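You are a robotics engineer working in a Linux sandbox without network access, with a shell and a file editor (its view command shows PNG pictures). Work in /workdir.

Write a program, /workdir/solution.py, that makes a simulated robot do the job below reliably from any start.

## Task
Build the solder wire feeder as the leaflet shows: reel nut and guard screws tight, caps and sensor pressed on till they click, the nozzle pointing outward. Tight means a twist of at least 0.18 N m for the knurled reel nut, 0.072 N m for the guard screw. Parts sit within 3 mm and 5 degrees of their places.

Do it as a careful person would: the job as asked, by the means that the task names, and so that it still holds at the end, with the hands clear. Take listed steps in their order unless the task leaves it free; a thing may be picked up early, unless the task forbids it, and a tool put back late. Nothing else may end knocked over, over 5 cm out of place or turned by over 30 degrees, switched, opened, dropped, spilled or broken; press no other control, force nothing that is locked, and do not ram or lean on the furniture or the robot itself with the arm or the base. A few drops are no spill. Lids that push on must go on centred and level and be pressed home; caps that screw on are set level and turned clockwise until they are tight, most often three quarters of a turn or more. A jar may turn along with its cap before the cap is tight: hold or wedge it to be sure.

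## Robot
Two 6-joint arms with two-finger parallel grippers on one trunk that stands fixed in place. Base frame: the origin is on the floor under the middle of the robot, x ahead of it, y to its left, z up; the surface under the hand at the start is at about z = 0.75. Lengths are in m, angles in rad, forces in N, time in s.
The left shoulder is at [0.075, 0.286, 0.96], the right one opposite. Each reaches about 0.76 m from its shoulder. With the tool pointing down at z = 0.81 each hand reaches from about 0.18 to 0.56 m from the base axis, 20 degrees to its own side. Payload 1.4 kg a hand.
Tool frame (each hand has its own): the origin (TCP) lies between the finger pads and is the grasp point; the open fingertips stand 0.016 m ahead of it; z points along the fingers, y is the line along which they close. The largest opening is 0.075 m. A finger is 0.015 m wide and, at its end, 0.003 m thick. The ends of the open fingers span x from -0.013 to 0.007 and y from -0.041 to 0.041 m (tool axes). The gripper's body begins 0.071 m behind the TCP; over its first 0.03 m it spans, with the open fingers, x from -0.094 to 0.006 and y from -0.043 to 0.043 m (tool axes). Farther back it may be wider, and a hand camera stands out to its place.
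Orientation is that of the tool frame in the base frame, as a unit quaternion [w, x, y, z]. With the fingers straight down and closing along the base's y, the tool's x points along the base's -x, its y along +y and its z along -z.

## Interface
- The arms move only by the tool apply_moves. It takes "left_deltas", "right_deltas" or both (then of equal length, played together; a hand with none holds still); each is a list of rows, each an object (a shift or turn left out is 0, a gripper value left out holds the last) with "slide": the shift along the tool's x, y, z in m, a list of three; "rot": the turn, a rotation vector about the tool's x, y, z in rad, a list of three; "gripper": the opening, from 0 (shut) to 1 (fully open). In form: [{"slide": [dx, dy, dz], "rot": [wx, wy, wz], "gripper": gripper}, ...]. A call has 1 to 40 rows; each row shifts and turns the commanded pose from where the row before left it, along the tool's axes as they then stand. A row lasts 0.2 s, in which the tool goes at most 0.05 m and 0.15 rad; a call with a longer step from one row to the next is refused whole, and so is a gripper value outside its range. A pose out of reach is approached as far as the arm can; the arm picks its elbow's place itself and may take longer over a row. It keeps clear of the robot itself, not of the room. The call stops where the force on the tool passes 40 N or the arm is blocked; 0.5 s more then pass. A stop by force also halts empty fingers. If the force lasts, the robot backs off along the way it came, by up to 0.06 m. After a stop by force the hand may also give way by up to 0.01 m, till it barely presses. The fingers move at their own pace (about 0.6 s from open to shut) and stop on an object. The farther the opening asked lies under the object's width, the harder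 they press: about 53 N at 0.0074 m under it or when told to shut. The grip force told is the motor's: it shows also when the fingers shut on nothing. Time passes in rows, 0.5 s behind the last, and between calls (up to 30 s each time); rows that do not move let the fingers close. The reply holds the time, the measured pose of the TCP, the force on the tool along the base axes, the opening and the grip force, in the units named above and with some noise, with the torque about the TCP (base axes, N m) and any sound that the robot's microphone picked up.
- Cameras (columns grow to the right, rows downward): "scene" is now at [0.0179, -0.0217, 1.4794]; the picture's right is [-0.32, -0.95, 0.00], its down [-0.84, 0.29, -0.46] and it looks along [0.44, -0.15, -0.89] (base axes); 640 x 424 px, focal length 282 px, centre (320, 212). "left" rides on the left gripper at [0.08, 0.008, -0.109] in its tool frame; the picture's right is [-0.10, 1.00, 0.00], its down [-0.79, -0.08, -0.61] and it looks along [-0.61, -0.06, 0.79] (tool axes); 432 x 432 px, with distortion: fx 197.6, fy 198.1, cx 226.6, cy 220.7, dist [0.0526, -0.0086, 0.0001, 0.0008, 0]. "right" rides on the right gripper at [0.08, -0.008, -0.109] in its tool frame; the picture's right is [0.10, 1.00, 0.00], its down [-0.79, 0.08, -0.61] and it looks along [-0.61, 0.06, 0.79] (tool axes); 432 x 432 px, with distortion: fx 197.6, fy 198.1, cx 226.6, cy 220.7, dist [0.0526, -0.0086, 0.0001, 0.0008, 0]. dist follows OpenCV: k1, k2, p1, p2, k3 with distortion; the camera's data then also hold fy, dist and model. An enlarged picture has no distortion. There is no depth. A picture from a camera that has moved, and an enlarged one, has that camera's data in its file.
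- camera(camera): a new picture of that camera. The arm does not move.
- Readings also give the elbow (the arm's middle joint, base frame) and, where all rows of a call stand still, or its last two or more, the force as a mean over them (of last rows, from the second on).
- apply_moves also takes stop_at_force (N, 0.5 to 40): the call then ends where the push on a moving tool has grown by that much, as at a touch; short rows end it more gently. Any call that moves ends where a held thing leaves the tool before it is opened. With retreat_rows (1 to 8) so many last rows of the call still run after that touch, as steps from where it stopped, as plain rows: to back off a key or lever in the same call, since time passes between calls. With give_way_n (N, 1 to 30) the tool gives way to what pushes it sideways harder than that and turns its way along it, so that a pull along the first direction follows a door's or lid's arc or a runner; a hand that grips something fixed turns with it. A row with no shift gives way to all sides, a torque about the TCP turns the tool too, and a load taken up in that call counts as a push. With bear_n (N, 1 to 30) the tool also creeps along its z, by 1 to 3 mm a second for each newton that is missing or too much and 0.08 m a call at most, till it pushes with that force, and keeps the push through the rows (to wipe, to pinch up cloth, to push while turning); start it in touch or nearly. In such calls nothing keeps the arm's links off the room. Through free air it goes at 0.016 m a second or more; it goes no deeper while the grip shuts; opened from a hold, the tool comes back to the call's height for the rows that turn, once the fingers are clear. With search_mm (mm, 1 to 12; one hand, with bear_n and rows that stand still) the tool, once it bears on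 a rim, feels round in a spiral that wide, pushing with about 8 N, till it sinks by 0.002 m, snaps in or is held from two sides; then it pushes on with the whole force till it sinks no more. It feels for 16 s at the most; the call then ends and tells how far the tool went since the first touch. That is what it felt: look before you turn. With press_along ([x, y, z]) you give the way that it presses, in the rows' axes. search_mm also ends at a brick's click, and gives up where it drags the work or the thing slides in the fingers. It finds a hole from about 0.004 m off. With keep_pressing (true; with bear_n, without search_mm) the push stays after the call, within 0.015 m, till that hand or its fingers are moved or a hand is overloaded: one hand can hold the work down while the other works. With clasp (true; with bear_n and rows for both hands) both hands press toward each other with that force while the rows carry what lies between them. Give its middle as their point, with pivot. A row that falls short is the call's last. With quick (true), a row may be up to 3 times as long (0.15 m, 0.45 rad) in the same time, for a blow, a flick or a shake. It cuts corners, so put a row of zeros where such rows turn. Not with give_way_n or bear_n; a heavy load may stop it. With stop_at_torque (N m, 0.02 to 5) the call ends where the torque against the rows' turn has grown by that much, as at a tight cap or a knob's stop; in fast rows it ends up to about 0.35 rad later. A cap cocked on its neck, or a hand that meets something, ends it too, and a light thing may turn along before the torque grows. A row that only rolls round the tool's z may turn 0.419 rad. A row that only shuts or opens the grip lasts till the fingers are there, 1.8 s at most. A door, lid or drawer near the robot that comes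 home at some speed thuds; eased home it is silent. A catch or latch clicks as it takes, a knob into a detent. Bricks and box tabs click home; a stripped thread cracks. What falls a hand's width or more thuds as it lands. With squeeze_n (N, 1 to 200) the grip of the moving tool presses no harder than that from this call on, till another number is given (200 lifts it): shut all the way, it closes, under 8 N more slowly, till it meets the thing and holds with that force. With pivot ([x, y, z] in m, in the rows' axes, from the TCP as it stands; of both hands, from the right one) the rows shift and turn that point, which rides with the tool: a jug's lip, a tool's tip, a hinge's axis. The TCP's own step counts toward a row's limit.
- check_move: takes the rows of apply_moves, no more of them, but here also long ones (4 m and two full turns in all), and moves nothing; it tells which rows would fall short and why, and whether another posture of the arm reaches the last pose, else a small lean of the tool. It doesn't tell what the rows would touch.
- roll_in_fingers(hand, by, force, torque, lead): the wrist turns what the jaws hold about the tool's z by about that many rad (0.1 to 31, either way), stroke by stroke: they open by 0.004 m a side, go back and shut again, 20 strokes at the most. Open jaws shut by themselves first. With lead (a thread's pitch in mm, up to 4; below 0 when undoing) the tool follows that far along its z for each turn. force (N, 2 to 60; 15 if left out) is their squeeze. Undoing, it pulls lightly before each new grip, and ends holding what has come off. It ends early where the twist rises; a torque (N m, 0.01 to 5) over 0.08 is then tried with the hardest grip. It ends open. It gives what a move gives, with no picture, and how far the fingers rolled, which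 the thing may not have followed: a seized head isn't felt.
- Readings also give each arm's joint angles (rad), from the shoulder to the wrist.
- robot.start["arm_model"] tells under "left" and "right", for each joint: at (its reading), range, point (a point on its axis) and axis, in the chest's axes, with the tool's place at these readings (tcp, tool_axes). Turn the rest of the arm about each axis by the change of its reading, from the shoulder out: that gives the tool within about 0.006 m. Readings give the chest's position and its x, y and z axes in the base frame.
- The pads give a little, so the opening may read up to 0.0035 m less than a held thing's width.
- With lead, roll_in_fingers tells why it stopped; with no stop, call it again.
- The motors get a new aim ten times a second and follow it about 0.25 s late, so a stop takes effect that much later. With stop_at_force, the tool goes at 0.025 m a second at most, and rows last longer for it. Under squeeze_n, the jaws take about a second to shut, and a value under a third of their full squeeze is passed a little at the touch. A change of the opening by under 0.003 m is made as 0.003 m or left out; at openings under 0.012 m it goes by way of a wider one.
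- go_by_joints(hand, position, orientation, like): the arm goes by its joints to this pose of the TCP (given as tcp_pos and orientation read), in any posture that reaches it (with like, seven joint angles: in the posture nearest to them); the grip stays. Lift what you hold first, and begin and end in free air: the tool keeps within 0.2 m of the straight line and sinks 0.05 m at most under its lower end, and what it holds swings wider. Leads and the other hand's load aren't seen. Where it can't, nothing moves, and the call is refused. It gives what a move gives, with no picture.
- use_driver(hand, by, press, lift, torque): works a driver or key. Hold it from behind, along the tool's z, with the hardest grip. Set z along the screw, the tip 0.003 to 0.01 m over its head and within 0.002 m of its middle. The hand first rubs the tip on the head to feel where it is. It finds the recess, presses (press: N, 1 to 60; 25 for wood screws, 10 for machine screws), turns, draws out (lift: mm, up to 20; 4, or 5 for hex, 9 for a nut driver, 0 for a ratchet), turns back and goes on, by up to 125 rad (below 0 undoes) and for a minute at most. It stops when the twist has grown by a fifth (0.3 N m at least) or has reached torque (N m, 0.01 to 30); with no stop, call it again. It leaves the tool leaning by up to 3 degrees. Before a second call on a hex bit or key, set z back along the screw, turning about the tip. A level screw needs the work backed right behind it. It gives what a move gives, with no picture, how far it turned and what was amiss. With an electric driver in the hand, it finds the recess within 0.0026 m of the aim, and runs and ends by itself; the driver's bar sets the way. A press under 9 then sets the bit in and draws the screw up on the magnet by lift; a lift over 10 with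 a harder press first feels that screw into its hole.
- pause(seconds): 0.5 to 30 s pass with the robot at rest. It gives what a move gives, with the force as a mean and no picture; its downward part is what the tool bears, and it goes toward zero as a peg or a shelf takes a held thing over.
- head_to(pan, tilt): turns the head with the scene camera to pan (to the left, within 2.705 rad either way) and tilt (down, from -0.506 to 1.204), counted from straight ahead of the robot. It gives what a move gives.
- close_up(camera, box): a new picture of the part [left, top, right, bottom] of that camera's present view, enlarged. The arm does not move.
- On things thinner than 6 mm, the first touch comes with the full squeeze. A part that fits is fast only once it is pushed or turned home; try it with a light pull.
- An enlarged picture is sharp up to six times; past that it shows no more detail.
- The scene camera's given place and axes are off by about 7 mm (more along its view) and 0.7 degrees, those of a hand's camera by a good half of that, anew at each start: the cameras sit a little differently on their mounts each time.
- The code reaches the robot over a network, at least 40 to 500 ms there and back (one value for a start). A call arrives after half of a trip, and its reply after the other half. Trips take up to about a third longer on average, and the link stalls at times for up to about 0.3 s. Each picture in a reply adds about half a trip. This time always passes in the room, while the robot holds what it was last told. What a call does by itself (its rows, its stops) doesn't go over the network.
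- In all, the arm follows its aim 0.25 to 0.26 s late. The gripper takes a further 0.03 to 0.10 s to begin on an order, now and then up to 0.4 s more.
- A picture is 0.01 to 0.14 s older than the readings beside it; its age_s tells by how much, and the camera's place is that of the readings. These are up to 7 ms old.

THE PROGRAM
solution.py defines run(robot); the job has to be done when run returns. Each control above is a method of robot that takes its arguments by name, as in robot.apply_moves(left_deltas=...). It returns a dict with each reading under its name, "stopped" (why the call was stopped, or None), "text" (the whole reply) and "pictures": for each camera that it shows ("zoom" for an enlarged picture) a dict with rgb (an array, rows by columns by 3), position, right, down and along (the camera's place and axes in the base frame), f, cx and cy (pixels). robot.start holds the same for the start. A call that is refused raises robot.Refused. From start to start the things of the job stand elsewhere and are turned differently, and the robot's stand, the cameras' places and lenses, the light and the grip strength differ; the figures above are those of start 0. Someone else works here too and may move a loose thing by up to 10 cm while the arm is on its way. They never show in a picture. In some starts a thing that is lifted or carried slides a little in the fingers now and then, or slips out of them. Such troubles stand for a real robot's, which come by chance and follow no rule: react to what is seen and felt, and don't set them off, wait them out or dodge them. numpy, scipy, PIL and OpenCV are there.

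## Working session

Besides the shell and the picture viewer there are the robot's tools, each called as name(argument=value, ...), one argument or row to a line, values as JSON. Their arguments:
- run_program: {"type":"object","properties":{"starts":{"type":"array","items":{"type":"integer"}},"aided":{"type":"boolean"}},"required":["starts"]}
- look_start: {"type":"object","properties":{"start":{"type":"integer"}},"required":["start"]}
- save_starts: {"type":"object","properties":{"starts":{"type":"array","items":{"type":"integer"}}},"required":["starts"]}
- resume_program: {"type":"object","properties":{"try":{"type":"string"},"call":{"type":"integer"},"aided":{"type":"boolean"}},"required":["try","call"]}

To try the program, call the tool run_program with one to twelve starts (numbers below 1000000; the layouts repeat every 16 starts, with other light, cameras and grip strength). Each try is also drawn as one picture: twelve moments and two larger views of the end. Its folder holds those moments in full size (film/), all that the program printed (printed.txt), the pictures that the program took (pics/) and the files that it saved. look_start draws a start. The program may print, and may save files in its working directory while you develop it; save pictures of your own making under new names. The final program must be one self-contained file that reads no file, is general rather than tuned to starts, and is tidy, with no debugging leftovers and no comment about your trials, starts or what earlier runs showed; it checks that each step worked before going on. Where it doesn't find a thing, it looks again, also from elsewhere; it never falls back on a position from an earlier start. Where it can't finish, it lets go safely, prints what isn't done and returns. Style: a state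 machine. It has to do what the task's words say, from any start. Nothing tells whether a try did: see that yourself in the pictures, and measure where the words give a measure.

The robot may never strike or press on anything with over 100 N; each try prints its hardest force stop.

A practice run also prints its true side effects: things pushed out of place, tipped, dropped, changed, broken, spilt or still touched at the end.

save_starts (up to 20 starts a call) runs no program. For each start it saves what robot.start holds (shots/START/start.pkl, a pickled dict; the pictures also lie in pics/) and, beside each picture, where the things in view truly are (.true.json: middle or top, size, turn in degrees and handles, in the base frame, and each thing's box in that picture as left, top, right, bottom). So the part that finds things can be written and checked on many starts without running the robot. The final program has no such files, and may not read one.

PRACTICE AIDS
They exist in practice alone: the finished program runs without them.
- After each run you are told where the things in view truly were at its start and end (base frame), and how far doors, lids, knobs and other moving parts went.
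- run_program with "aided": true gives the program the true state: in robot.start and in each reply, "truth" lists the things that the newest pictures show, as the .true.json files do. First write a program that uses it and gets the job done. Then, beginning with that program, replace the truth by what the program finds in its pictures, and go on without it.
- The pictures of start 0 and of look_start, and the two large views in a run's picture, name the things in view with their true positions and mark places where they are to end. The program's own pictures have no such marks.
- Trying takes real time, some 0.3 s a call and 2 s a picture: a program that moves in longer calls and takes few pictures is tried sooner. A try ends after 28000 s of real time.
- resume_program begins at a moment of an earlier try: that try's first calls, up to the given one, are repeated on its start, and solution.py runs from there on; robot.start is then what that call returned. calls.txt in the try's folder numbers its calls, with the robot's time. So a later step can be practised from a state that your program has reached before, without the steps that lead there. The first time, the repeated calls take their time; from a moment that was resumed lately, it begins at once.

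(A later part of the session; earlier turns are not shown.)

```bash
cd /workdir && cat src/c_view.py src/f_arm.py
```

```text
# ---------------------------------------------------------------- pictures

def disc(radius):
    return cv2.getStructuringElement(cv2.MORPH_ELLIPSE, (2 * radius + 1,) * 2)


def grown(mask, pixels):
    change = cv2.dilate if pixels > 0 else cv2.erode
    return change(np.uint8(mask), disc(abs(round(pixels)))) > 0


def blobs(mask, least):
    """The outlines of the patches of at least that many pixels, largest first."""
    outlines = cv2.findContours(np.uint8(mask), cv2.RETR_LIST, cv2.CHAIN_APPROX_NONE)[0]
    outer = [line[:, 0] for line in outlines if -cv2.contourArea(line, True) >= least]
    return sorted(outer, key=cv2.contourArea, reverse=True)


class View:
    """An undistorted picture and the pose of its camera."""

    def __init__(self, picture, camera):
        self.rgb, self.camera = np.float32(picture["rgb"]), camera
        self.f, self.centre = picture["f"], np.array([picture["cx"], picture["cy"]]) - 0.5
        self.size = np.array(self.rgb.shape[1::-1])

    @property
    def eye(self):
        return self.camera[:3, 3]

    def pixel(self, points):
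        seen = apply(inv(self.camera), points)
        return seen[..., :2] / seen[..., 2:].clip(1e-3) * self.f + self.centre

    def ray(self, pixels):
        flat = (np.asarray(pixels, float) - self.centre) / self.f
        return np.concatenate([flat, np.ones_like(flat[..., :1])], -1) @ self.camera[:3, :3].T

    def on_level(self, pixels, z):
        ray = self.ray(pixels)
        return self.eye + ray * (z - self.eye[2]) / ray[..., 2:].clip(None, -1e-3)

    def holds(self, pixels, border=0):
        return ((pixels > border) & (pixels < self.size - 1 - border)).all(-1)

    def scale(self, point):
        """Pixels to the metre at that point."""
        return self.f / max(apply(inv(self.camera), point)[2], 0.02)

    def cover(self, clouds, grow=0):
        """The pixels covered by the convex hull of each cloud of points."""
        out = np.zeros(self.rgb.shape[:2], np.uint8)
        for cloud in clouds:
            cloud = cloud[apply(inv(self.camera), cloud)[:, 2] > 0.01]
            if len(cloud) > 2:
                cv2.fillConvexPoly(out, cv2.convexHull(np.int32(self.pixel(cloud).clip(-2e4, 2e4) * 8)), 1, shift=3)
        return grown(out, grow)

    def mask(self, things, grow=0):
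        return self.cover([apply(frame, solid) for shape, frame, *_ in things for solid in shape.corners], grow)

    @cached_property
    def tone(self):
        return cv2.GaussianBlur(np.sqrt(self.rgb + 6) * 16, (0, 0), 0.9)

    @cached_property
    def directions(self):
        """Per pixel, the doubled angle of the edge there, as a vector no longer than 1."""
        gx, gy = (cv2.Sobel(self.tone, cv2.CV_32F, *d) / 8 for d in ((1, 0), (0, 1)))
        xx, yy, xy = (gx * gx).sum(2), (gy * gy).sum(2), (gx * gy).sum(2)
        return np.dstack([xx - yy, 2 * xy]) / (xx + yy + 25)[..., None]

    @cached_property
    def tints(self):
        """Per pixel, the logs of green over red, of green over blue and of the brightness."""
        red, green, blue = cv2.split(np.log(cv2.GaussianBlur(self.rgb, (0, 0), 1.0) + 8))
        return np.dstack([green - red, green - blue, (red + green + blue) / 3])

    @cached_property
    def greenness(self):
        """Per pixel, about 1 on the bare green bench top and about 0 on anything else."""
        over_red, over_blue = self.tints[..., 0], self.tints[..., 1]
        likely = (over_blue > -0.08) & (over_blue < 0.5)
        sample = over_red[likely & (over_red > 0.25)]
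        return likely * (over_red / (np.median(sample) if sample.size else 0.45)).clip(0, 1)

    @cached_property
    def green(self):
        return self.greenness > 0.6

    def from_above(self, low, high, level, step):
        """This picture as a camera at the same place would take it looking straight down on a patch of a level."""
        x, y = np.meshgrid(np.arange(low[0], high[0], step), np.arange(high[1], low[1], -step))
        source = self.rgb if step * self.scale((x.mean(), y.mean(), level)) < 2 else cv2.blur(self.rgb, (3, 3))
        rgb = cv2.remap(source, np.float32(self.pixel(np.dstack([x, y, 0 * x + level]))), None, cv2.INTER_LINEAR)
        lens = dict(f=(self.eye[2] - level) / step, cx=(self.eye[0] - low[0]) / step + 0.5,
                    cy=(high[1] - self.eye[1]) / step + 0.5)
        return View(dict(lens, rgb=rgb), shift(*self.eye) @ rx(pi))

    def cut(self, low, high):
        """The part of this view between two corners, in pixels."""
        low, high = np.int32(low).clip(0, self.size - 2), np.int32(high).clip(2, self.size)
        part = copy(self)
        for name in ("rgb", "tone", "directions", "tints", "greenness", "green"):
            setattr(part, name, getattr(self, name)[low[1]:high[1], low[0]:high[0]])
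        part.centre, part.size = self.centre - low, high - low
        return part

    def outline(self, shape, frame, others=(), most=700):
        """Visible edge points of a shape: in its own frame, in pixels, with their normals and lengths."""
        index = shape.edges(apply(inv(frame), self.eye))
        points = apply(frame, shape.point[index])
        keep = self.holds(self.pixel(points), 3)
        for other, where, margin in others:
            back = inv(where)
            keep[keep] = ~other.hides(apply(back, self.eye), apply(back, points[keep]), margin)
        index, points = index[keep], points[keep]
        step = len(index) // most + 1
        index, points = index[::step], points[::step]
        pixels = self.pixel(points)
        way = self.pixel(points + shape.tangent[index] @ frame[:3, :3].T * 1e-4) - pixels
        length = norm(way, axis=1) * 1e4 * shape.length[index] * step
        return shape.point[index], pixels, unit(way)[:, ::-1] * (1, -1), length

    def nearest_edges(self, pixels, normals, reach):
        """Offset along each normal to the likeliest edge, and that edge's strength from 0 to 1."""
        half = int(2.5 * reach) + 3
        steps = np.arange(-half, half + 1)
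        line = pixels[:, None] + steps[:, None] * normals[:, None]
        profile = 0
        for aside in (-1.2, 0, 1.2):
            at = np.float32(line + aside * (normals[:, None, ::-1] * (1, -1)))
            profile += cv2.remap(self.tone, at, None, cv2.INTER_LINEAR, borderMode=cv2.BORDER_REPLICATE) / 3
        slope = norm(profile[:, 2:] - profile[:, :-2], axis=2) / 2
        before, middle, after = slope[:, :-2], slope[:, 1:-1], slope[:, 2:]
        strength = middle ** 2 / (middle ** 2 + 25) * (middle >= before) * (middle > after)
        offset = steps[2:-2] + (before - after) / (2 * (before - 2 * middle + after)).clip(None, -1e-6)
        offset = np.where(strength > 0, offset, steps[2:-2])
        best = (strength * middle ** 0.5 * np.exp(-0.5 * (offset / reach) ** 2)).argmax(1)
        rows = np.arange(len(pixels))
        return offset[rows, best], strength[rows, best]


def slide_match(view, shape, frame, others, span, pinched=None):
    """Shift a shape across the line of sight, by up to span, to where its edges fit best; hardly at all along pinched."""
    _, pixels, normals, length = view.outline(shape, frame, others)
    if len(pixels) < 8:
        return frame, 0.0
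    middle = apply(frame, shape.middle)
    scale = view.scale(middle)
    radius = int(min(span * scale, 260)) + 2
    low = pixels.min(0).astype(int) - 1
    high = np.minimum(pixels.max(0).astype(int) + 3, view.size)
    stencil = np.zeros((high[1] - low[1], high[0] - low[0], 2), np.float32)
    doubled = np.c_[normals[:, 0] ** 2 - normals[:, 1] ** 2, 2 * normals[:, 0] * normals[:, 1]]
    column, row = np.int32(pixels - low + 0.5).T
    np.add.at(stencil, (row, column), doubled * length[:, None] / length.sum())
    flow = cv2.warpAffine(view.directions, np.c_[np.eye(2), radius - low], (high - low + 2 * radius).tolist(),
                          flags=cv2.INTER_NEAREST)
    score = cv2.matchTemplate(flow, stencil, cv2.TM_CCORR)
    steps = np.arange(-radius, radius + 1)
    score = cv2.GaussianBlur(score, (0, 0), 1.2) * (1 - 0.25 * (steps ** 2 + steps[:, None] ** 2) / radius ** 2)
    if pinched is not None:
        right, down = pinched @ view.camera[:3, :2] / scale
        score *= abs(right * steps + down * steps[:, None]) < 0.7 * MM
    _, best, _, place = cv2.minMaxLoc(score)
    move = view.camera[:3, :2] @ (np.array(place) - radius) / scale
    return shift(*move) @ frame, best


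class Fit:
    """A shape's pose, fitted to the edges in one or more views.

    leeway is the doubt about the expected pose: along and about the given axes."""

    def __init__(self, views, shape, start, leeway, others=(), expected=None, axes=np.eye(3), reach=7.0):
        expected = start if expected is None else expected
        prior = np.diag(1 / np.square(leeway))
        self.pose, self.quality, self.length = start, 0.0, 0.0
        self.doubt = inv(prior)
        grain = np.clip(0.2 * MM * views[0].scale(apply(start, shape.middle)), 1, 1.6)
        for width in np.r_[np.geomspace(reach, 1.6 * grain, 6), np.array([1.4, 1.2, 1.2]) * grain]:
            middle = apply(self.pose, shape.middle)
            slopes, offsets, strengths, lengths = [], [], [], []
            for view in views:
                points, pixels, normals, length = view.outline(shape, self.pose, others)
                if len(points) < 4:
                    continue
                offset, strength = view.nearest_edges(pixels, normals, width)
                points = apply(self.pose, points)
                depth = apply(inv(view.camera), points)[:, 2:]
                pull = np.c_[normals * view.f, -((pixels - view.centre) * normals).sum(1)] / depth
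                pull = pull @ view.camera[:3, :3].T
                slopes.append(np.c_[pull @ axes, np.cross(points - middle, pull) @ axes])
                offsets.append(offset)
                strengths.append(strength)
                lengths.append(length)
            if not slopes:
                return
            slope, offset, strength, length = map(np.concatenate, (slopes, offsets, strengths, lengths))
            drift = np.r_[(middle - apply(expected, shape.middle)) @ axes,
                          rotvec(self.pose[:3, :3] @ expected[:3, :3].T) @ axes]
            step = np.zeros(6)
            for _ in range(4):
                miss = (offset - slope @ step) / (0.6 * width)
                weight = strength * length / 12 / (1 + miss ** 2) ** 2 / (0.5 * width) ** 2
                normal = slope.T @ (slope * weight[:, None]) + prior
                step = np.linalg.solve(normal, slope.T @ (weight * offset) - prior @ drift)
            self.pose = pose(rot(axes @ step[3:]), middle + axes @ step[:3]) @ shift(*-middle) @ self.pose
        self.doubt = inv(normal)
        self.length = length.sum()
        matched = abs(offset - slope @ step) < 1.5 * grain
        self.quality = (length * np.minimum(2 * strength, 1) * matched).sum() / self.length

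    @property
    def merit(self):
        return self.quality * np.sqrt(self.length)



# ---------------------------------------------------------------- the arms

SIDES = {"right": 1, "left": -1}
LIMITS = np.array([(-1.2, 2.2), (-1.535, 2.059), (0.42, 3.054), (-1.535, 1.535), (0.035, 3.106), (-2.059, 2.059)])
PARKED = np.array([-1.0, 0.0, 1.65, 1.45, pi / 2, -0.5])
UPPER_ARM, FOREARM, WRIST_DROP, WRIST = 0.264, (0.245, 0, 0.06), 0.074, (-0.044, 0, -0.1663)
DOWN = ry(pi)
FULLY_OPEN = 0.075
ROW_SLIDE, ROW_TURN, MOST_ROWS = 0.049, 0.148, 40
STILL = [{}, {}]
FLEX = 0.18 * MM


def shoulder(side):
    return np.array([0.06, -side * 0.3, 0.96])


def links(side, joints):
    """The poses of the forearm, of the wrist's first link and of the tool."""
    q = np.moveaxis(joints, -1, 0)
    forearm = shift(*shoulder(side)) @ rz(side * q[0]) @ shift(0.02) @ ry(q[1]) @ shift(z=UPPER_ARM) @ ry(q[2] - pi / 2)
    wrist = forearm @ shift(*FOREARM) @ ry(q[3] - pi / 2)
    tool = wrist @ shift(z=-WRIST_DROP) @ rx(side * (pi / 2 - q[4])) @ rz(-side * q[5]) @ shift(*WRIST) @ DOWN
    return forearm, wrist, tool


def forward(side, joints):
    return links(side, joints)[2]


def inverse(side, tools):
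    """Joint angles for tool poses; a pose out of reach gives angles beyond the limits."""
    wrist = apply(tools, WRIST) - shoulder(side)
    swing, fore = heading(wrist), norm(FOREARM)
    m = rz(-swing) @ tools @ DOWN
    pitch = np.arctan2(m[..., 0, 2], m[..., 2, 2])
    out = norm(wrist[..., :2], axis=-1) - 0.02 + WRIST_DROP * sin(pitch)
    up = wrist[..., 2] + WRIST_DROP * cos(pitch)
    span = np.hypot(out, up).clip(0.02, UPPER_ARM + fore - 1e-6)
    lift = np.arctan2(out, up) - np.arccos((UPPER_ARM ** 2 + span ** 2 - fore ** 2) / (2 * UPPER_ARM * span))
    elbow = (np.arccos((span ** 2 - UPPER_ARM ** 2 - fore ** 2) / (2 * UPPER_ARM * fore))
             + np.arctan2(FOREARM[2], FOREARM[0]))
    return np.stack([side * swing, lift, elbow, pitch - lift - elbow + pi,
                     pi / 2 + side * np.arcsin(m[..., 1, 2].clip(-1, 1)),
                     -side * np.arctan2(m[..., 1, 0], m[..., 1, 1])], -1)


def slack(joints):
    """How far each joint is from its nearer limit."""
    return np.minimum(joints - LIMITS[:, 0], LIMITS[:, 1] - joints)


def pointing(azimuth, tilt):
    """The tool with its jaws closing level and its fingers tilted from straight down toward that azimuth."""
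    return rz(azimuth) @ ry(-tilt) @ DOWN


def small_pose(values):
    return pose(rot(values[3:]), values[:3])


def camera_pose(picture):
    axes = np.array([picture["right"], picture["down"], picture["along"]]).T
    return pose(Rotation.from_matrix(axes).as_matrix(), picture["position"])


class Stuck(Exception):
    """The job can't go on."""


class Link:
    """The robot and the latest of each of its readings."""

    def __init__(self, robot):
        self.robot, self.reply, self.clicks = robot, robot.start, 0

    def __call__(self, control, **arguments):
        try:
            reply = getattr(self.robot, control)(**arguments)
        except self.robot.Refused as refusal:
            raise Stuck(f"the robot refused {control}: {refusal}") from None
        self.reply = {**self.reply, **reply}
        self.clicks += any(line.startswith("heard") and ("snap" in line or "click" in line)
                           for line in reply["text"].splitlines())
        return reply


class Arm:
    """One arm. Poses are those of the real tool: the readings, corrected by offsets of the joints and the tool."""

    def __init__(self, link, name, calibration):
        self.link, self.name, self.side, self.calibration = link, name, SIDES[name], calibration
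        self.lens = {key: value for key, value in link.reply["pictures"][name].items() if key != "rgb"}
        self.mount = inv(self.read) @ camera_pose(self.lens)
        self.aim, self.holding, self.held = self.read, None, None

    def reading(self, what):
        return np.array(self.link.reply[f"{self.name}_{what}"])

    @property
    def offsets(self):
        return self.calibration.state[self.calibration.share(self.name)]

    @property
    def read(self):
        return pose(Rotation.from_quat(np.roll(self.reading("orientation"), -1)).as_matrix(), self.reading("tcp_pos"))

    @property
    def joints(self):
        return inverse(self.side, self.read)

    @property
    def width(self):
        return float(self.reading("gripper_width"))

    @property
    def tool(self):
        return self.tool_at(self.joints)

    @property
    def aimed(self):
        return self.tool_at(inverse(self.side, self.aim))

    @property
    def push(self):
        """How hard the hand bears down."""
        return self.reading("ft_force")[2]

    def tool_at(self, joints, offsets=None):
        offsets = self.offsets if offsets is None else offsets
        return forward(self.side, joints + offsets[:6]) @ small_pose(offsets[6:])

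    def solve(self, tools):
        return inverse(self.side, tools @ inv(small_pose(self.offsets[6:]))) - self.offsets[:6]

    def nearest(self, tools):
        return self.solve(tools).clip(LIMITS[:, 0] + 0.01, LIMITS[:, 1] - 0.01)

    def jaws(self, margin=0.5 * MM):
        return jaws_shape(round(self.width / MM)), self.tool, margin

    def in_hand(self):
        """The jaws and what they hold, as things that hide others."""
        return [self.jaws(1.5 * MM)] + ([(self.holding.shape, self.tool @ self.held, MM)] if self.holding else [])

    def line(self, start, end):
        """The joint angles along the straight way between two poses."""
        return self.nearest(np.array([blend(start, end, share) for share in np.linspace(0, 1, 12)]))

    def rows(self, legs, pace=1.0):
        """Rows along legs of joint angles, eased at the ends of each; the aim moves on with them."""
        rows = []
        for leg in legs:
            poses = forward(self.side, leg)
            effort = np.cumsum([0] + [max(np.divide(gap(a, b), (ROW_SLIDE, ROW_TURN))) + 1e-9
                                      for a, b in zip(poses, poses[1:])])
            speed = np.ones(int(effort[-1] / (0.96 * pace) + 2.25))
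            speed[[0, -1]] = 0.45, 0.3
            marks = np.cumsum(speed) / speed.sum() * effort[-1]
            for goal in forward(self.side, np.array([np.interp(marks, effort, q) for q in leg.T]).T):
                count, start = int(max(np.divide(gap(self.aim, goal), (ROW_SLIDE, ROW_TURN)))) + 1, self.aim
                for k in range(count):
                    step = inv(self.aim) @ blend(start, goal, (k + 1) / count)
                    rows.append({"slide": step[:3, 3].tolist(), "rot": rotvec(step).tolist()})
                    self.aim = self.aim @ step
        return rows

    def play(self, rows, trust=0.3, **options):
        """Send rows; true if nothing hindered them. The aim is then drawn toward the readings by the share trust."""
        for first in range(0, len(rows), MOST_ROWS):
            reply = self.link("apply_moves", **{self.name + "_deltas": rows[first:first + MOST_ROWS]}, **options)
            if reply["stopped"]:
                self.aim = self.read
                return False
            if "out of reach" in reply["text"] or "leant on" in reply["text"]:
                for row in reversed(rows[first + MOST_ROWS:]):
                    self.aim = self.aim @ inv(pose(rot(row.get("rot", (0, 0, 0))), row.get("slide", 0)))
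                return False
        self.trust(trust)
        return True

    def trust(self, share):
        """Take that share of the gap between aim and readings for the soft joints' doing, to be made up from now on."""
        self.aim = pose(blend(self.aim, self.read, share / 3)[:3, :3], blend(self.aim, self.read, share)[:3, 3])

    def travel(self, legs, opening=None, pace=1.0):
        rows = self.rows(legs, pace)
        if opening is not None:
            rows[0]["gripper"] = min(opening / FULLY_OPEN, 1.0)
        return self.play(rows + STILL)

    def glide(self, goal, pace=0.6, trust=0.3):
        return self.play(self.rows([self.line(self.aimed, goal)], pace) + STILL, trust)

    def settle(self, goal, across, upward, tries=3):
        """Go to a pose in free air and correct what the soft joints leave; true if it got near."""
        for _ in range(tries):
            if not self.glide(goal):
                return False
            miss = self.tool[:3, 3] - goal[:3, 3]
            if norm(miss[:2]) < across and abs(miss[2]) < upward:
                return True
            self.trust(0.45)
        return norm(miss[:2]) < across + 2 * MM and abs(miss[2]) < upward + 2.5 * MM

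    def press(self, force, rows=5):
        """Bear straight down with that force; the aim follows the hand."""
        down = unit((forward(self.side, self.solve(shift(z=-0.005) @ self.tool)) - self.read)[:3, 3])
        if self.play([{}] * rows, 0.0, bear_n=force, press_along=(down @ self.aim[:3, :3]).tolist()):
            self.aim = shift(*down * ((self.read - self.aim)[:3, 3] @ down + MM)) @ self.aim

    def touch_down(self):
        """Go down till the hand rests lightly on something; the height of the fingertips there."""
        self.press(4, 8)
        return apply(self.tool, fingers(self.width, FINGERTIP))[:, 2].min()

    def is_held_down(self):
        """Whether a light pull upward meets resistance; if that is unclear, it pulls a little farther."""
        start = shift(z=FLEX * self.push) @ self.tool
        for rise in (5 * MM, 9 * MM):
            self.glide(shift(z=rise) @ start, 0.1, 0.0)
            resistance = 2 * (start[2, 3] + rise - self.tool[2, 3]) / MM - self.push
            print("  pull", start[2, 3] + rise - self.tool[2, 3], self.reading("ft_force"), "%.1f" % resistance)
            if not 5 < resistance < 12:
                break
        self.glide(start, 0.1, 0.0)
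        return resistance >= 12

    def grip(self, opening, **options):
        self.play([{"gripper": float(np.clip(opening / FULLY_OPEN, 0, 1))}], 0.0, **options)
        return self.width

    def look(self, points, border=0.0):
        """An enlarged picture of these points and a border round them."""
        seen = apply(inv(self.tool @ self.mount), points)
        flat = seen[:, :2] / seen[:, 2:].clip(0.02)
        pixels = flat * (1 + self.lens["dist"][0] * (flat ** 2).sum(1, keepdims=True).clip(0, 2)) * self.lens["f"]
        pixels = (pixels + (self.lens["cx"], self.lens["cy"])).clip(0, 432)
        half = int(np.clip(np.ptp(pixels, axis=0).max() / 2 + border * self.lens["f"] / seen[:, 2].mean(), 36, 200))
        u, v = np.clip((pixels.min(0) + pixels.max(0)) / 2, half, 432 - half).astype(int).tolist()
        picture = self.link("close_up", camera=self.name, box=[u - half, v - half, u + half, v + half])["pictures"]["zoom"]
        return View(picture, self.tool @ self.mount)

    def find_camera(self):
        """Work out how the camera sits from how it sees the open fingers."""
        views = [self.look(apply(self.tool, [(0, side * self.width / 2, -0.005)]), 0.03) for side in (1, -1)]
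        jaws, tool, _ = self.jaws()
        start = blend(*(slide_match(view, jaws, tool, (), 0.008)[0] for view in views), 0.5)
        for reach in (14, 5):
            fit = Fit(views, jaws, start, (0.004,) * 3 + (0.006,) * 3, expected=tool, reach=reach)
            start = fit.pose
        if fit.quality > 0.4:
            self.mount = inv(fit.pose) @ tool @ self.mount
        return fit.quality > 0.4


class Calibration:
    """A Kalman filter over both arms' offsets, the bench's level and the place of the chassis."""

    ARM_DOUBT = np.r_[radians([1.2, 0.7, 0.7, 2, 2, 2]), [0.003] * 3, [0.008] * 3]
    PLAY = np.r_[[0.0006] * 3, [0.0035] * 3]

    def __init__(self):
        self.state = np.r_[np.zeros(24), 0.75, 0, 0, 0]
        self.doubt = np.diag(np.r_[self.ARM_DOUBT, self.ARM_DOUBT, 0.003, 0, 0, 0] ** 2)

    @staticmethod
    def share(name):
        return slice(0, 12) if name == "right" else slice(12, 24)

    @property
    def level(self):
        return self.state[24]

    def chassis(self, state=None):
        level, x, y, yaw = (self.state if state is None else state)[24:]
        return shift(x, y, level) @ rz(yaw)

    def place_chassis(self, frame, distance, angle):
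        self.state[25:] = *frame[:2, 3], heading(frame[:, 0])
        self.loosen(distance, angle)

    def loosen(self, distance, angle):
        self.doubt[25:, 25:] += np.diag(np.square([distance, distance, angle]))

    def learn(self, arm, fit):
        """Take in a fit of the chassis to a picture from where the arm stands."""
        joints, seen, share = arm.joints, inv(arm.tool) @ fit.pose, self.share(arm.name)

        def miss(state):
            one, two = arm.tool_at(joints, state[share]) @ seen, self.chassis(state)
            return np.r_[apply(one, CHASSIS.middle) - apply(two, CHASSIS.middle), rotvec(one @ inv(two))]

        now = miss(self.state)
        slope = np.array([miss(self.state + step) - now for step in 1e-5 * np.eye(len(self.state))]).T / 1e-5
        play = slope[:, share][:, 6:] * self.PLAY
        noise = play @ play.T + 4 * fit.doubt
        moved = now @ np.linalg.solve(slope @ self.doubt @ slope.T + noise, now) > 25
        self.loosen(*((0.03, 0.2) if moved else (0.0002, 0.001)))
        gain = self.doubt @ slope.T @ inv(slope @ self.doubt @ slope.T + noise)
        self.state -= gain @ now
        self.doubt -= gain @ slope @ self.doubt
        self.doubt = (self.doubt + self.doubt.T) / 2
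```

```bash
cd /workdir && cat src/a_geom.py src/b_shape.py src/g_room.py; cat build.py dev_tail.py fast.py only.py
```

```text
from collections import Counter
from copy import copy
from functools import cached_property, lru_cache, partial
from itertools import product

import cv2
import numpy as np
from numpy import cos, degrees, pi, radians, sin
from numpy.linalg import inv, norm
from scipy.spatial import ConvexHull
from scipy.spatial.transform import Rotation

MM = 0.001
UP = np.array([0.0, 0.0, 1.0])


# ---------------------------------------------------------------- poses

def rot(vector):
    return cv2.Rodrigues(np.asarray(vector, float))[0]


def rotvec(matrix):
    return Rotation.from_matrix(matrix[:3, :3]).as_rotvec()


def pose(turn=None, place=(0, 0, 0)):
    out = np.eye(4)
    out[:3, 3] = place
    if turn is not None:
        out[:3, :3] = turn
    return out


def shift(x=0.0, y=0.0, z=0.0):
    return pose(None, (x, y, z))


def about(axis, angle):
    """A turn about axis 0, 1 or 2; an array of angles gives a stack of poses."""
    out = np.zeros(np.shape(angle) + (4, 4)) + np.eye(4)
    i, j = (axis + 1) % 3, (axis + 2) % 3
    out[..., i, i] = out[..., j, j] = cos(angle)
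    out[..., j, i], out[..., i, j] = sin(angle), -sin(angle)
    return out


rx, ry, rz = (partial(about, axis) for axis in range(3))


def apply(frame, points):
    """Points carried by a pose, or by each of a stack of poses."""
    points = np.asarray(points, frame.dtype)
    place = frame[..., :3, 3] if points.ndim == 1 or frame.ndim == 2 else frame[..., None, :3, 3]
    return points @ frame[..., :3, :3].swapaxes(-1, -2) + place


def turned(frame, turn, point):
    """A pose turned about a point."""
    return shift(*point) @ turn @ shift(*-np.asarray(point)) @ frame


def unit(vector):
    return vector / (norm(vector, axis=-1, keepdims=True) + 1e-12)


def wrap(angle, period=2 * pi):
    return (angle + period / 2) % period - period / 2


def heading(vector):
    return np.arctan2(vector[..., 1], vector[..., 0])


def angle_between(a, b):
    return np.arccos(np.clip(unit(a) @ unit(b), -1, 1))


def turn_onto(a, b):
    """The least rotation that takes direction a to direction b."""
    axis = np.cross(a, b)
    return rot((unit(axis) if axis.any() else unit(np.cross(a, (1, 0, 0)))) * angle_between(a, b))


def blend(a, b, share):
    turn = a[:3, :3] @ rot(share * rotvec(a[:3, :3].T @ b[:3, :3]))
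    return pose(turn, a[:3, 3] + share * (b[:3, 3] - a[:3, 3]))


def gap(a, b):
    """Distance and angle between two poses."""
    return norm(a[:3, 3] - b[:3, 3]), norm(rotvec(a[:3, :3].T @ b[:3, :3]))


# ---------------------------------------------------------------- shapes

def circle(diameter, z, at=(0, 0), sides=36):
    a = np.arange(sides) * 2 * pi / sides
    return np.c_[at[0] + diameter / 2 * cos(a), at[1] + diameter / 2 * sin(a), z + 0 * a]


def rectangle(length, width, z, at=(0, 0), corner=0.0):
    points = []
    for k, (sx, sy) in enumerate(((1, 1), (-1, 1), (-1, -1), (1, -1))):
        for a in (k + np.linspace(0, 1, 4 if corner > 1.5 else 2 if corner else 1)) * pi / 2:
            points.append((at[0] + sx * (length / 2 - corner) + corner * cos(a),
                           at[1] + sy * (width / 2 - corner) + corner * sin(a), z))
    return np.array(points)


def cylinder(diameter, low, high, at=(0, 0), bevel=0.0, sides=36):
    rings = [(diameter - 2 * bevel, low), (diameter, low + bevel),
             (diameter, high - bevel), (diameter - 2 * bevel, high)]
    return np.vstack([circle(d, z, at, sides) for d, z in rings])


def block(length, width, low, high, at=(0, 0), bevel=0.0, corner=0.0):
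    rings = [(bevel, low), (0, low + bevel), (0, high - bevel), (bevel, high)]
    return np.vstack([rectangle(length - 2 * b, width - 2 * b, z, at, max(corner - b, 0))
                      for b, z in rings])


class Shape:
    """Convex solids and anticlockwise lines on their faces, given in mm, kept as points along edges.

    The first few solids may be bevelled boxes, whose edges show faintly between two faces as well.
    Ridges are level rings round the last solid that show from the side."""

    SAMPLES = "point", "tangent", "face", "other_face", "owner", "length", "inner"

    def __init__(self, solids, marks=(), hidden=(), spacing=1.0, boxes=0, ridges=()):
        self.planes, self.corners, samples = [], [], []
        for owner, points in enumerate(list(solids) + list(hidden)):
            hull = ConvexHull(np.unique(np.round(points, 4), axis=0) * MM)
            self.planes.append(np.unique(np.round(hull.equations, 6), axis=0))
            self.corners.append(hull.points[hull.vertices])
            if owner >= len(solids):
                continue
            for face, others in enumerate(hull.neighbors):
                for k, other in enumerate(others):
                    one, two = hull.equations[[face, other], :3]
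                    if other > face and one @ two < 0.9999:
                        ends = hull.points[np.delete(hull.simplices[face], k)]
                        for inner in (False, True)[:1 + (owner < boxes)]:
                            samples += self.along(*ends, one, two, owner, spacing, inner)
        for line in marks:
            following = np.roll(line, -1, axis=0)
            face = unit(np.cross(line, following).sum(0))
            for a, b in zip(line * MM, following * MM):
                samples += self.along(a, b, face, face, -1, spacing, True)
        for line in ridges:
            for a, b in zip(line * MM, np.roll(line, -1, axis=0) * MM):
                outward = unit(np.cross(b - a, UP))
                samples += self.along(a, b, unit(outward + UP), unit(outward - UP), len(solids) - 1, spacing, True)
        (self.point, self.tangent, self.face, self.other_face,
         self.owner, self.length, self.inner) = map(np.array, zip(*samples))
        self.cloud = np.vstack(self.corners)
        self.low, self.high = self.cloud.min(0), self.cloud.max(0)
        self.radius = norm(self.high - self.low) / 2
        self.middle = (self.low + self.high) / 2

    @staticmethod
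    def along(a, b, face, other_face, owner, spacing, inner):
        count = max(1, round(norm(b - a) / (spacing * MM)))
        length = norm(b - a) / count * (0.2 if inner and owner >= 0 else 1)
        return [(a + (b - a) * (k + 0.5) / count, unit(b - a), face, other_face, owner, length, inner)
                for k in range(count)]

    def keep(self, chosen):
        for name in self.SAMPLES:
            setattr(self, name, getattr(self, name)[chosen])

    def carrying(self, things):
        """This shape joined with others that are placed in its frame."""
        whole = copy(self)
        for shape, place in things:
            ways = [way @ place[:3, :3].T for way in (shape.tangent, shape.face, shape.other_face)]
            owner = np.where(shape.owner < 0, -1, shape.owner + len(whole.planes))
            for name, added in zip(self.SAMPLES, (apply(place, shape.point), *ways, owner, shape.length, shape.inner)):
                setattr(whole, name, np.concatenate([getattr(whole, name), added]))
            whole.planes = whole.planes + [planes @ inv(place) for planes in shape.planes]
            whole.corners = whole.corners + [apply(place, solid) for solid in shape.corners]
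        return whole

    def hides(self, eye, points, margin=0.0, owner=None):
        """Which points lie behind this shape as seen from the eye, all in the shape's frame."""
        hidden = np.zeros(len(points), bool)
        ray = eye - points
        if not (norm(np.cross(unit(ray), self.middle - points), axis=1) < self.radius + 2 * margin).any():
            return hidden
        for k, planes in enumerate(self.planes):
            start = points @ planes[:, :3].T + planes[:, 3] - margin
            rate = ray @ planes[:, :3].T
            cross = -start / np.where(abs(rate) < 1e-12, 1e-12, rate)
            enter = np.where(rate < 0, cross, 0).max(1).clip(0.004)
            leave = np.where(rate >= 0, cross, 1).min(1)
            hidden |= (enter < leave) & (True if owner is None else owner != k)
        return hidden

    def edges(self, eye):
        """Indices of the points on outlines and marks that the eye sees."""
        ray = unit(eye - self.point)
        one, two = (ray * self.face).sum(1), (ray * self.other_face).sum(1)
        index = np.flatnonzero(np.where(self.inner, np.minimum(one, two) > 0.15, one * two < 0))
        return index[~self.hides(eye, self.point[index], owner=self.owner[index])]

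    def juts_into(self, points):
        """Whether any solid but the first comes within 0.8 mm of one of these points."""
        return any(((points @ p[:, :3].T + p[:, 3]).max(1) < 0.8 * MM).any() for p in self.planes[1:])
# ---------------------------------------------------------------- keeping clear

def finger_points():
    """Points on the two faces of the finger on the +y side, with the jaws shut."""
    points = []
    for z in (16, 13, 9, 4, -1, -6, -11, -17, -23, -29, -35, -41, -48, -56):
        back = np.interp(z, (-56, -40, -11, 4, 16), (-64, -51, -28, -16.5, -3.3))
        thick = np.interp(z, (-56, -40, -11, 16), (38, 20, 8, 3))
        points += [(x, y, z) for x in np.linspace(back, 7.4, int((7.4 - back) / 6.5) + 2) for y in (0, thick)]
    return np.array(points) * MM


def box_points(low, high):
    """Points on the faces of a box."""
    grid = np.stack(np.meshgrid(*(np.linspace(a, b, int((b - a) / 17) + 2) for a, b in zip(low, high))), -1)
    points = grid.reshape(-1, 3)
    return points[((points == low) | (points == high)).any(1)] * MM


FINGER = finger_points()
FINGERTIP = FINGER[FINGER[:, 2] > 15 * MM]
BODY = np.vstack([box_points((-90, -40, -105), (4, 40, -71)), box_points((-90, -40, -52), (-60, 40, -52)),
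                  box_points((-72, -28, -240), (-16, 28, -120)), box_points((76, -20, -135), (110, 20, -104)),
                  box_points((10, -10, -135), (70, 10, -135))])
WRIST_MOTOR = np.vstack([along_x(circle(74, x, sides=10), -74) for x in (45, 65, 85, 105)]) * MM
UNDERSIDE = np.vstack([circle(100, 0, sides=8), circle(70, -35, sides=6), (0, 0, -50)]) * MM
LINE_OF_SIGHT = np.linspace((10, 0, -12), (70, 0, -110), 14) * MM
TRUNK = Shape([block(390, 880, 0, 118, (-30, 0)), block(240, 500, 0, 700, (-120, 0))] +
              [cylinder(112, 0, 270, (60, y), sides=12) for y in (300, -300)], spacing=200)
TRUNK_POSE = shift(z=0.75)


def fingers(opening, points=FINGER):
    return np.vstack([(points + (0, opening / 2, 0)) * (1, side, 1) for side in (1, -1)])


def limb_points(arm, joints):
    """Points on the undersides of the wrist and of the front of the forearm."""
    forearm, wrist, _ = links(arm.side, joints)
    middles = np.concatenate([apply(forearm, np.outer((0.4, 0.6, 0.8, 1), FOREARM)),
                              apply(wrist, np.outer((0.5, 1), -WRIST_DROP * UP))], -2)
    undersides = (middles[..., None, :] + UNDERSIDE).reshape(len(joints), 6 * len(UNDERSIDE), 3)
    return np.hstack([undersides, apply(wrist, WRIST_MOTOR)])


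def slabs_of(things):
    """Each solid of each thing as its outline from above and the height of its top."""
    solids = [apply(frame, solid) for shape, frame, *_ in things for solid in shape.corners]
    return [(cv2.convexHull(np.float32(solid[:, :2]))[:, 0], solid[:, 2].max()) for solid in solids]


def slabs_of_clutter(view, mask, level):
    """Unknown patches in a picture, taken for heaps with steep sides."""
    mm = view.scale(view.on_level(view.size / 2, level)) * MM
    mask = grown(grown(mask, -3 * mm), 3 * mm)
    inside = cv2.distanceTransform(np.uint8(mask), cv2.DIST_L2, 3) / mm
    depths = 0, 5, 10, 20, 35, 55, 80, 110, 140
    return [(view.on_level(line[::3], level)[:, :2], level + 2.2 * upper * MM)
            for depth, upper in zip(depths, depths[1:]) for line in blobs(inside > depth, 20)]


class Relief:
    """How high things stand, on grids that widen them by 1, 3, 6, 12 and 24 mm."""

    CORNER, EXTENT = np.array([-0.1, -0.85]), np.array([1.1, 1.6])
    CELLS = {1: MM, 3: MM, 6: 2 * MM, 12: 4 * MM, 24: 8 * MM}

    def __init__(self, level, slabs):
        self.level, self.layers = level, {}
        for margin, cell in self.CELLS.items():
            heights = np.full(np.int32(self.EXTENT / cell), level + (margin > 6) * 4 * MM, np.float32)
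            for outline, top in sorted(slabs, key=lambda slab: slab[1]):
                cv2.fillPoly(heights, [np.int32((outline - self.CORNER) / cell)[:, ::-1]], float(top + margin * MM / 2))
            self.layers[margin] = cv2.dilate(heights, disc(round(margin * MM / cell)))

    def height(self, points, margin):
        layer = self.layers[margin]
        i, j = (((points[..., k] - self.CORNER[k]) / self.CELLS[margin]).astype(np.int32).clip(0, layer.shape[k] - 1)
                for k in (0, 1))
        return layer[i, j]

    def hit(self, points, margin):
        """For each cloud of points, whether one of them is within that margin of something."""
        return (self.height(points, margin) > points[..., 2]).any(-1)

    def crowding(self, tools, opening):
        """What it costs to have the gripper at each pose: nothing in the open, endless in a collision."""
        cost = np.zeros(len(tools))
        for points, tolls in ((BODY, {6: np.inf, 12: 2.0, 24: 0.3}), (fingers(opening), {1: np.inf, 3: 1.0, 6: 0.3}),
                              (LINE_OF_SIGHT, {1: 1.0})):
            for chosen in np.array_split(np.flatnonzero(cost < np.inf), len(tools) // 1000 + 1):
                cloud = apply(np.float32(tools[chosen]), points)
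                for margin, toll in tolls.items():
                    cost[chosen] += np.where(self.hit(cloud, margin), toll, 0)
        return cost

    def cost(self, arm, tools, opening, rise):
        """What it costs that arm to come down to each pose from that much above it."""
        flat = tools.reshape(-1, 4, 4)
        cost = np.maximum(strain(arm, flat), strain(arm, shift(z=rise) @ flat))
        reached = cost < np.inf
        cost[reached] += self.crowding(flat[reached], opening)
        clear = cost < np.inf
        limbs = limb_points(arm, arm.solve(flat[clear]))
        cost[clear] += np.where(self.hit(limbs, 12), np.inf, self.hit(limbs, 24))
        return cost.reshape(tools.shape[:-2])

    def roomy(self, tool, opening):
        """That opening, made wider if the fingers stay well clear of everything at that pose."""
        wider = np.minimum(opening + np.array([10, 5]) * MM, FULLY_OPEN)
        return next((one for one in wider if not self.hit(apply(shift(z=4 * MM) @ tool, fingers(one)), 6)), opening)

    def route(self, arm, goal, opening):
        """Legs of joint angles to the goal's: up, across and down, no higher and no farther drawn in than needed."""
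        ends, best = np.array([arm.joints, goal]), (np.inf, None)
        load = apply(arm.held, arm.holding.shape.point[::5]) if arm.holding else np.zeros((0, 3))
        hand = np.vstack([fingers(opening), load])
        drawn_in = np.c_[ends[:, 0], [PARKED[1:5]] * 2, ends[:, 5]]
        for stops, height in product(([], [1], [0], [0, 1]), self.level + np.array([0, 0.06, 0.085, 0.11, 0.14, 0.17, 0.2])):
            up, down = (ascent(arm, end, height) for end in ends)
            corners = [up[-1], *drawn_in[stops], down[-1]]
            across = np.vstack([np.linspace(a, b, 30) for a, b in zip(corners, corners[1:])])
            legs, hits = [up, across, down[::-1]], 0
            for leg, margins in zip(legs, ((1, 6, 6), (12, 24, 24), (1, 6, 6))):
                tools = arm.tool_at(leg)
                for points, margin in zip((apply(tools, hand), apply(tools, BODY), limb_points(arm, leg)), margins):
                    hits += self.hit(points, margin).sum() + 20 * self.hit(points, 1).sum()
            best = min(best, (hits, [leg for leg in legs if np.ptp(leg, axis=0).max() > 0.015] or legs[1:2]),
                       key=lambda one: one[0])
            if not hits:
                break
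        return best[1]


def ascent(arm, joints, height):
    """Joint angles on the way straight up from these toward that height, as far as the elbow stays bent."""
    tool = arm.tool_at(joints)
    way = arm.line(tool, shift(z=max(height - tool[2, 3], 0)) @ tool)
    way[0] = joints
    return way[way[:, 2] >= min(joints[2], 0.6)]


def strain(arm, tools):
    """What it costs an arm to hold each pose: more near its limits and on the far side, endless beyond them."""
    room = slack(arm.solve(tools))
    cost = np.exp(-room.clip(0) / (0.1, 0.1, 0.2, 0.06, 0.3, 0.15)) @ (1, 1, 3, 1, 1, 1)
    return np.where(room.min(-1) > 0.03, cost + 4 * (arm.side * tools[..., 1, 3]).clip(0), np.inf)
import sys,glob,pickle,base64
# build.py            final program
# build.py dev [exp.py] [RUNDIR CALL STATE]
src=''.join(open(f).read().rstrip('\n')+'\n\n\n' for f in sorted(glob.glob('/workdir/src/[a-z]_*.py'))).rstrip('\n')+'\n'
a=sys.argv[1:]
if a:
    src+=open('/workdir/dev_tail.py').read(); a=a[1:]
    if a and a[0].endswith('.py'): src+=open(a[0]).read(); a=a[1:]
    if a:
        S=pickle.load(open(glob.glob(f'/workdir/runs/{a[0]}*/states.pkl')[0],'rb')); k=[k for k in S if k[0]==int(a[1]) and (len(a)<3 or k[1]==a[2])][0]
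        src+='RESUME=%r\n'%base64.b64encode(S[k]).decode(); print('resume',k)
open('/workdir/solution.py','w').write(src); compile(src,'s','exec'); print(len(src.split('\n')),'lines')


# ================================================================ DEV
import pickle, io, base64, time, traceback, os, zlib
np.set_printoptions(precision=1, suppress=True, linewidth=200)
_print = print
KINDS = DISC, COLLAR, NUT, PINCH_ROLLER, DRIVE_ROLLER, REEL, CAP, INLET, NOZZLE, SENSOR, GUARD, SCREW
_carrying=Shape.carrying
def _carry(self,things):
    w=_carrying(self,things); w.load=[([k.shape for k in KINDS].index(s),p.tolist()) for s,p in things]; return w
Shape.carrying=_carry
class D: calls=0; log=open('log.txt','w'); fits=[]; job=None; n=0; shots=[]
def print(*a):
    D.log.write('[%d %.0fs] '%(D.calls,D.job.link.reply['time_s'] if D.job else 0)+' '.join('%.1fmm'%(x*1000) if isinstance(x,np.floating) else str(x) for x in a)+'\n'); D.log.flush()
def _names():
    return {**{id(k):('kind',i) for i,k in enumerate(KINDS)},**{id(k):('step',i) for i,k in enumerate(STEPS)},**{id(k.shape):('shape',i) for i,k in enumerate(KINDS)},id(CHASSIS):('g','CHASSIS'),id(TOOL_STAND):('g','TOOL_STAND'),id(DECK_PLATE):('g','DECK_PLATE'),
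            **{id(v):('g',k) for k,v in globals().items() if isinstance(v,type) and v.__module__==__name__}}
def dumps(obj,robot=None):
    names=_names()
    class P(pickle.Pickler):
        def persistent_id(self,o):
            if robot is not None and o is robot: return ('robot',0)
            if type(o) is Shape and hasattr(o,'load'): return ('asm',o.load)
            if type(o) is Shape and id(o) not in names: return ('jaws',getattr(o,'width',75))
            return names.get(id(o))
    f=io.BytesIO(); P(f).dump(obj); return f.getvalue()
def loads(b,robot=None):
    class U(pickle.Unpickler):
        def persistent_load(self,p):
            t,i=p
            return robot if t=='robot' else KINDS[i] if t=='kind' else STEPS[i] if t=='step' else KINDS[i].shape if t=='shape' else jaws_shape(i) if t=='jaws' else CHASSIS.carrying([(KINDS[k].shape,np.array(p)) for k,p in i]) if t=='asm' else globals()[i]
    return U(io.BytesIO(b)).load()
_js=jaws_shape
def jaws_shape(w):
    s=_js(w); s.width=w; return s
_call=Link.__call__
def _logged(self,control,**a):
    D.calls+=1
    r=_call(self,control,**a)
    extra=[l for l in r['text'].split('\n') if not any(l.startswith(p) for p in ('time_s','left_','right_','chest','head pan','left joints allow','right joints allow','stops so far','hardest press'))]
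    if control not in('close_up','camera') and (r['stopped'] or extra) and 'torque grew' not in (r['stopped'] or ''): print('  ',control,{k:v for k,v in a.items() if 'deltas' not in k and k!='press_along'},'->',(' | '.join(extra) or r['stopped']).replace('; the commanded pose is now the measured one','')[:400])
    if 'truth' in r: D.truth=r['truth']
    return r
Link.__call__=_logged
_look=Arm.look
def _looked(self,*a,**k):
    p=self.read; v=_look(self,*a,**k)
    v.tag=D.calls; v.tool=self.tool; v.width=self.width; return v
Arm.look=_looked
def keep_view(name,view,**data):
    if not hasattr(view,'tag'): return
    f='v%03d'%view.tag
    if not os.path.exists(f+'.jpg'): cv2.imwrite(f+'.jpg',np.uint8(view.rgb)[...,::-1],[cv2.IMWRITE_JPEG_QUALITY,98,cv2.IMWRITE_JPEG_SAMPLING_FACTOR,cv2.IMWRITE_JPEG_SAMPLING_FACTOR_444])
    D.shots.append(dict(data,name=name,tag=view.tag,f=view.f,cx=view.centre[0]+.5,cy=view.centre[1]+.5,camera=view.camera,tool=view.tool,width=view.width))
def delta(a,b,m=np.zeros(3),ax=np.eye(3)): return '%s %s'%((apply(a,m)-apply(b,m))@ax*1000,degrees(rotvec(a@inv(b)))@ax)
_fl=fit_lying
def fit_lying(view,kind,frame,span,others,*a,**k):
    s,T=_fl(view,kind,frame,span,others,*a,**k)
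    if hasattr(view,'tag') and view.size[0]==432:
        print('   lying',kind.name,'%.2f'%s,delta(kind.nearest_turn(T,frame),frame,kind.shape.middle)); keep_view('lying',view,kind=kind,shape=kind.shape,start=frame,pose=T,others=others,q=s)
    return s,T
_fh=fit_held
def fit_held(view,kind,expected,tool,others,*a,**k):
    F=_fh(view,kind,expected,tool,others,*a,**k)
    print('   held',kind.name,'%.2f w%.1f'%(F.quality,view.width*1000),delta(F.pose,expected,kind.shape.middle,tool[:3,:3])); keep_view('held',view,kind=kind,shape=kind.shape,start=expected,pose=F.pose,others=others,q=F.quality)
    return F
_fp=fit_profile
def fit_profile(view,expected,jaws,tool):
    view.tag=D.calls; view.tool=tool; view.width=jaws.width*MM; cam=view.camera
    T=_fp(view,expected,jaws,tool); keep_view('show',view,kind=SCREW,shape=SCREW.shape,start=expected,pose=expected if T is None else T,others=[(jaws,tool,0)],q=T is not None,held=inv(tool)@expected); return T
_Fi=Fit.__init__
def _fi(self,views,shape,start,leeway,others=(),*a,**k):
    _Fi(self,views,shape,start,leeway,others,*a,**k); self.view=views[0]; self.args=dict(shape=shape,start=start,others=others); D.last=self
Fit.__init__=_fi
_learn=Calibration.learn
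def _learned(self,arm,fit):
    print('   chassis',arm.name,'%.2f %d'%(fit.quality,fit.length),delta(fit.pose,self.chassis(),apply(inv(fit.pose),arm.tool[:3,3])))
    keep_view('chassis',fit.view,pose=fit.pose,q=fit.quality,**fit.args); _learn(self,arm,fit)
Calibration.learn=_learned
_sc=Cell.sight_chassis
def _sighted(self,*a,**k):
    r=_sc(self,*a,**k)
    if r is None: F=D.last; print('   chassis NOT SEEN %.2f %d'%(F.quality,F.length)); keep_view('nochassis',F.view,pose=F.pose,q=F.quality,**F.args)
    return r
Cell.sight_chassis=_sighted
_settle=Arm.settle
def _settled(self,goal,*a,**k):
    c=D.calls; r=_settle(self,goal,*a,**k); (r and D.calls-c<4) or print('   settle',D.calls-c,r,delta(self.tool,goal)); return r
Arm.settle=_settled
def tilt_of(T): return round(degrees(np.arctan2(-T[2,0],-T[2,2])))
RESUME=None; SKIP=True; D.troubles=[]
Link.clicks=0
FAST=False; ONLY=None
TRUE={'brake disc':'brake disc','collar':'reel collar','reel nut':'knurled reel nut','reel':'solder wire reel','nozzle':'outlet nozzle','sensor':'wire sensor','guard':'roller guard'}
def true_of(name,near):
    T=getattr(D,'truth',None)
    if isinstance(T,dict): T=T.get('things') or [t for v in T.values() for t in (v if isinstance(v,list) else [])]
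    c=[t for t in T or [] if t['name']==TRUE.get(name,name)]
    return min(c,key=lambda t:norm(t['centre']-near)) if c else None
def true_rel(job,kind,near):
    c=true_of('feeder chassis',near); p=true_of(kind.name,near)
    if c: D.tc=c
    c=getattr(D,'tc',None)
    if not c or not p: return None
    C=shift(*c['centre'][:2],.75)@rz(radians(c['yaw']))
    return apply(inv(C),p['centre']),p['tilt'],wrap(p['yaw']-c['yaw'],360/kind.folds)
def hook(job,state):
    name=state.__name__
    if ONLY and name=='begin': job.todo=[s for i,s in enumerate(STEPS) if i in ONLY]
    if name=='insert':
        T=job.arm.tool@job.arm.held; m=apply(T,job.step.kind.shape.middle); t=true_rel(job,job.step.kind,m)
        if t: print('   truth-est',(t[0]-apply(inv(job.sighted),m))*1000,'tool',(apply(job.sighted,t[0])-m)@job.arm.tool[:3,:3]*1000,'tilt',t[1],'est %.0f'%degrees(np.arccos(T[2,2])),'yaw %.0f'%(t[2]-wrap(degrees(heading((inv(job.sighted)@T)[:,0])),360/job.step.kind.folds)))
    if getattr(D,'checked',None):
        s=D.checked; D.checked=None; m=apply(s.place(np.eye(4),s.seat),s.kind.shape.middle); t=true_rel(job,s.kind,apply(job.chassis,m))
        if t: print('   truth-seat',(t[0]-m)*1000,'tilt',t[1],'yaw %.0f'%t[2])
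    if name=='check': D.checked=job.step
    if FAST and name=='stroke' and job.turning.done>radians(FAST):
        job.arm.glide(job.turning.at(0,0.03)); job.todo.pop(0); return job.choose
    return state
def run(robot):
    if RESUME:
        D.calls,name,job=loads(zlib.decompress(base64.b64decode(RESUME)),robot); job.link.reply={**job.link.reply,**robot.start}; state=getattr(job,name)
    else: job=Job(robot); state=job.begin
    D.job=job; states={}; t0=time.time()
    try:
        while state:
            state=hook(job,state)
            if not state: break
            name=state.__name__; txt=''
            if name=='pick': m=job.move; txt='%s %s cost %.1f %s tilt %d>%d %s'%(job.part.kind.name,job.part.pose[:3,3]*1000,m.cost,m.arm.name,tilt_of(job.part.pose@m.approach),0 if m.goal is None else tilt_of(m.goal@m.grip),'SNATCH %d'%degrees(gap(m.askew,m.grip)[1]) if m.goal is None else 'mount' if m.rest is None else 'stage %s'%(m.rest[:2,3]*1000))
            if name not in('stroke','choose'): print(name.upper(),txt)
            cpu=time.process_time()
            if getattr(job,'picture',None) is None:
                keep=job.link.reply; job.link.reply={k:v for k,v in keep.items() if k not in('pictures','truth','arm_model')}; states[D.calls,name]=zlib.compress(dumps((D.calls,name,job),robot)); job.link.reply=keep
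            state=job.advance(state)
            if time.process_time()-cpu>8: print('   cpu %.0fs'%(time.process_time()-cpu))
            if state and state.__name__=='give_up': print('TROUBLE',job.trouble); D.troubles.append(str(job.trouble))
            if state and state.__name__=='finish' and job.trouble and SKIP and job.todo and len(D.troubles)<4 and job.hiding is not None:
                job.trouble=None; s=job.todo.pop(0); job.todo=[t for t in job.todo if t is not s]; state=job.choose
            if name in('take_stock','search'): print('   stock',len(job.loose),'missing',[k.name for k in job.missing()])
    except Exception as e:
        print(traceback.format_exc()); _print('ERROR',repr(e))
    finally:
        open('views.pkl','wb').write(dumps(D.shots)); pickle.dump(states,open('states.pkl','wb'))
        _print(D.troubles,'left',len(job.todo),'calls',D.calls,'sim %.0fs real %.0fs'%(job.link.reply['time_s'],time.time()-t0))
FAST=150
FAST=150; ONLY=[7,8,9,10,11]
```

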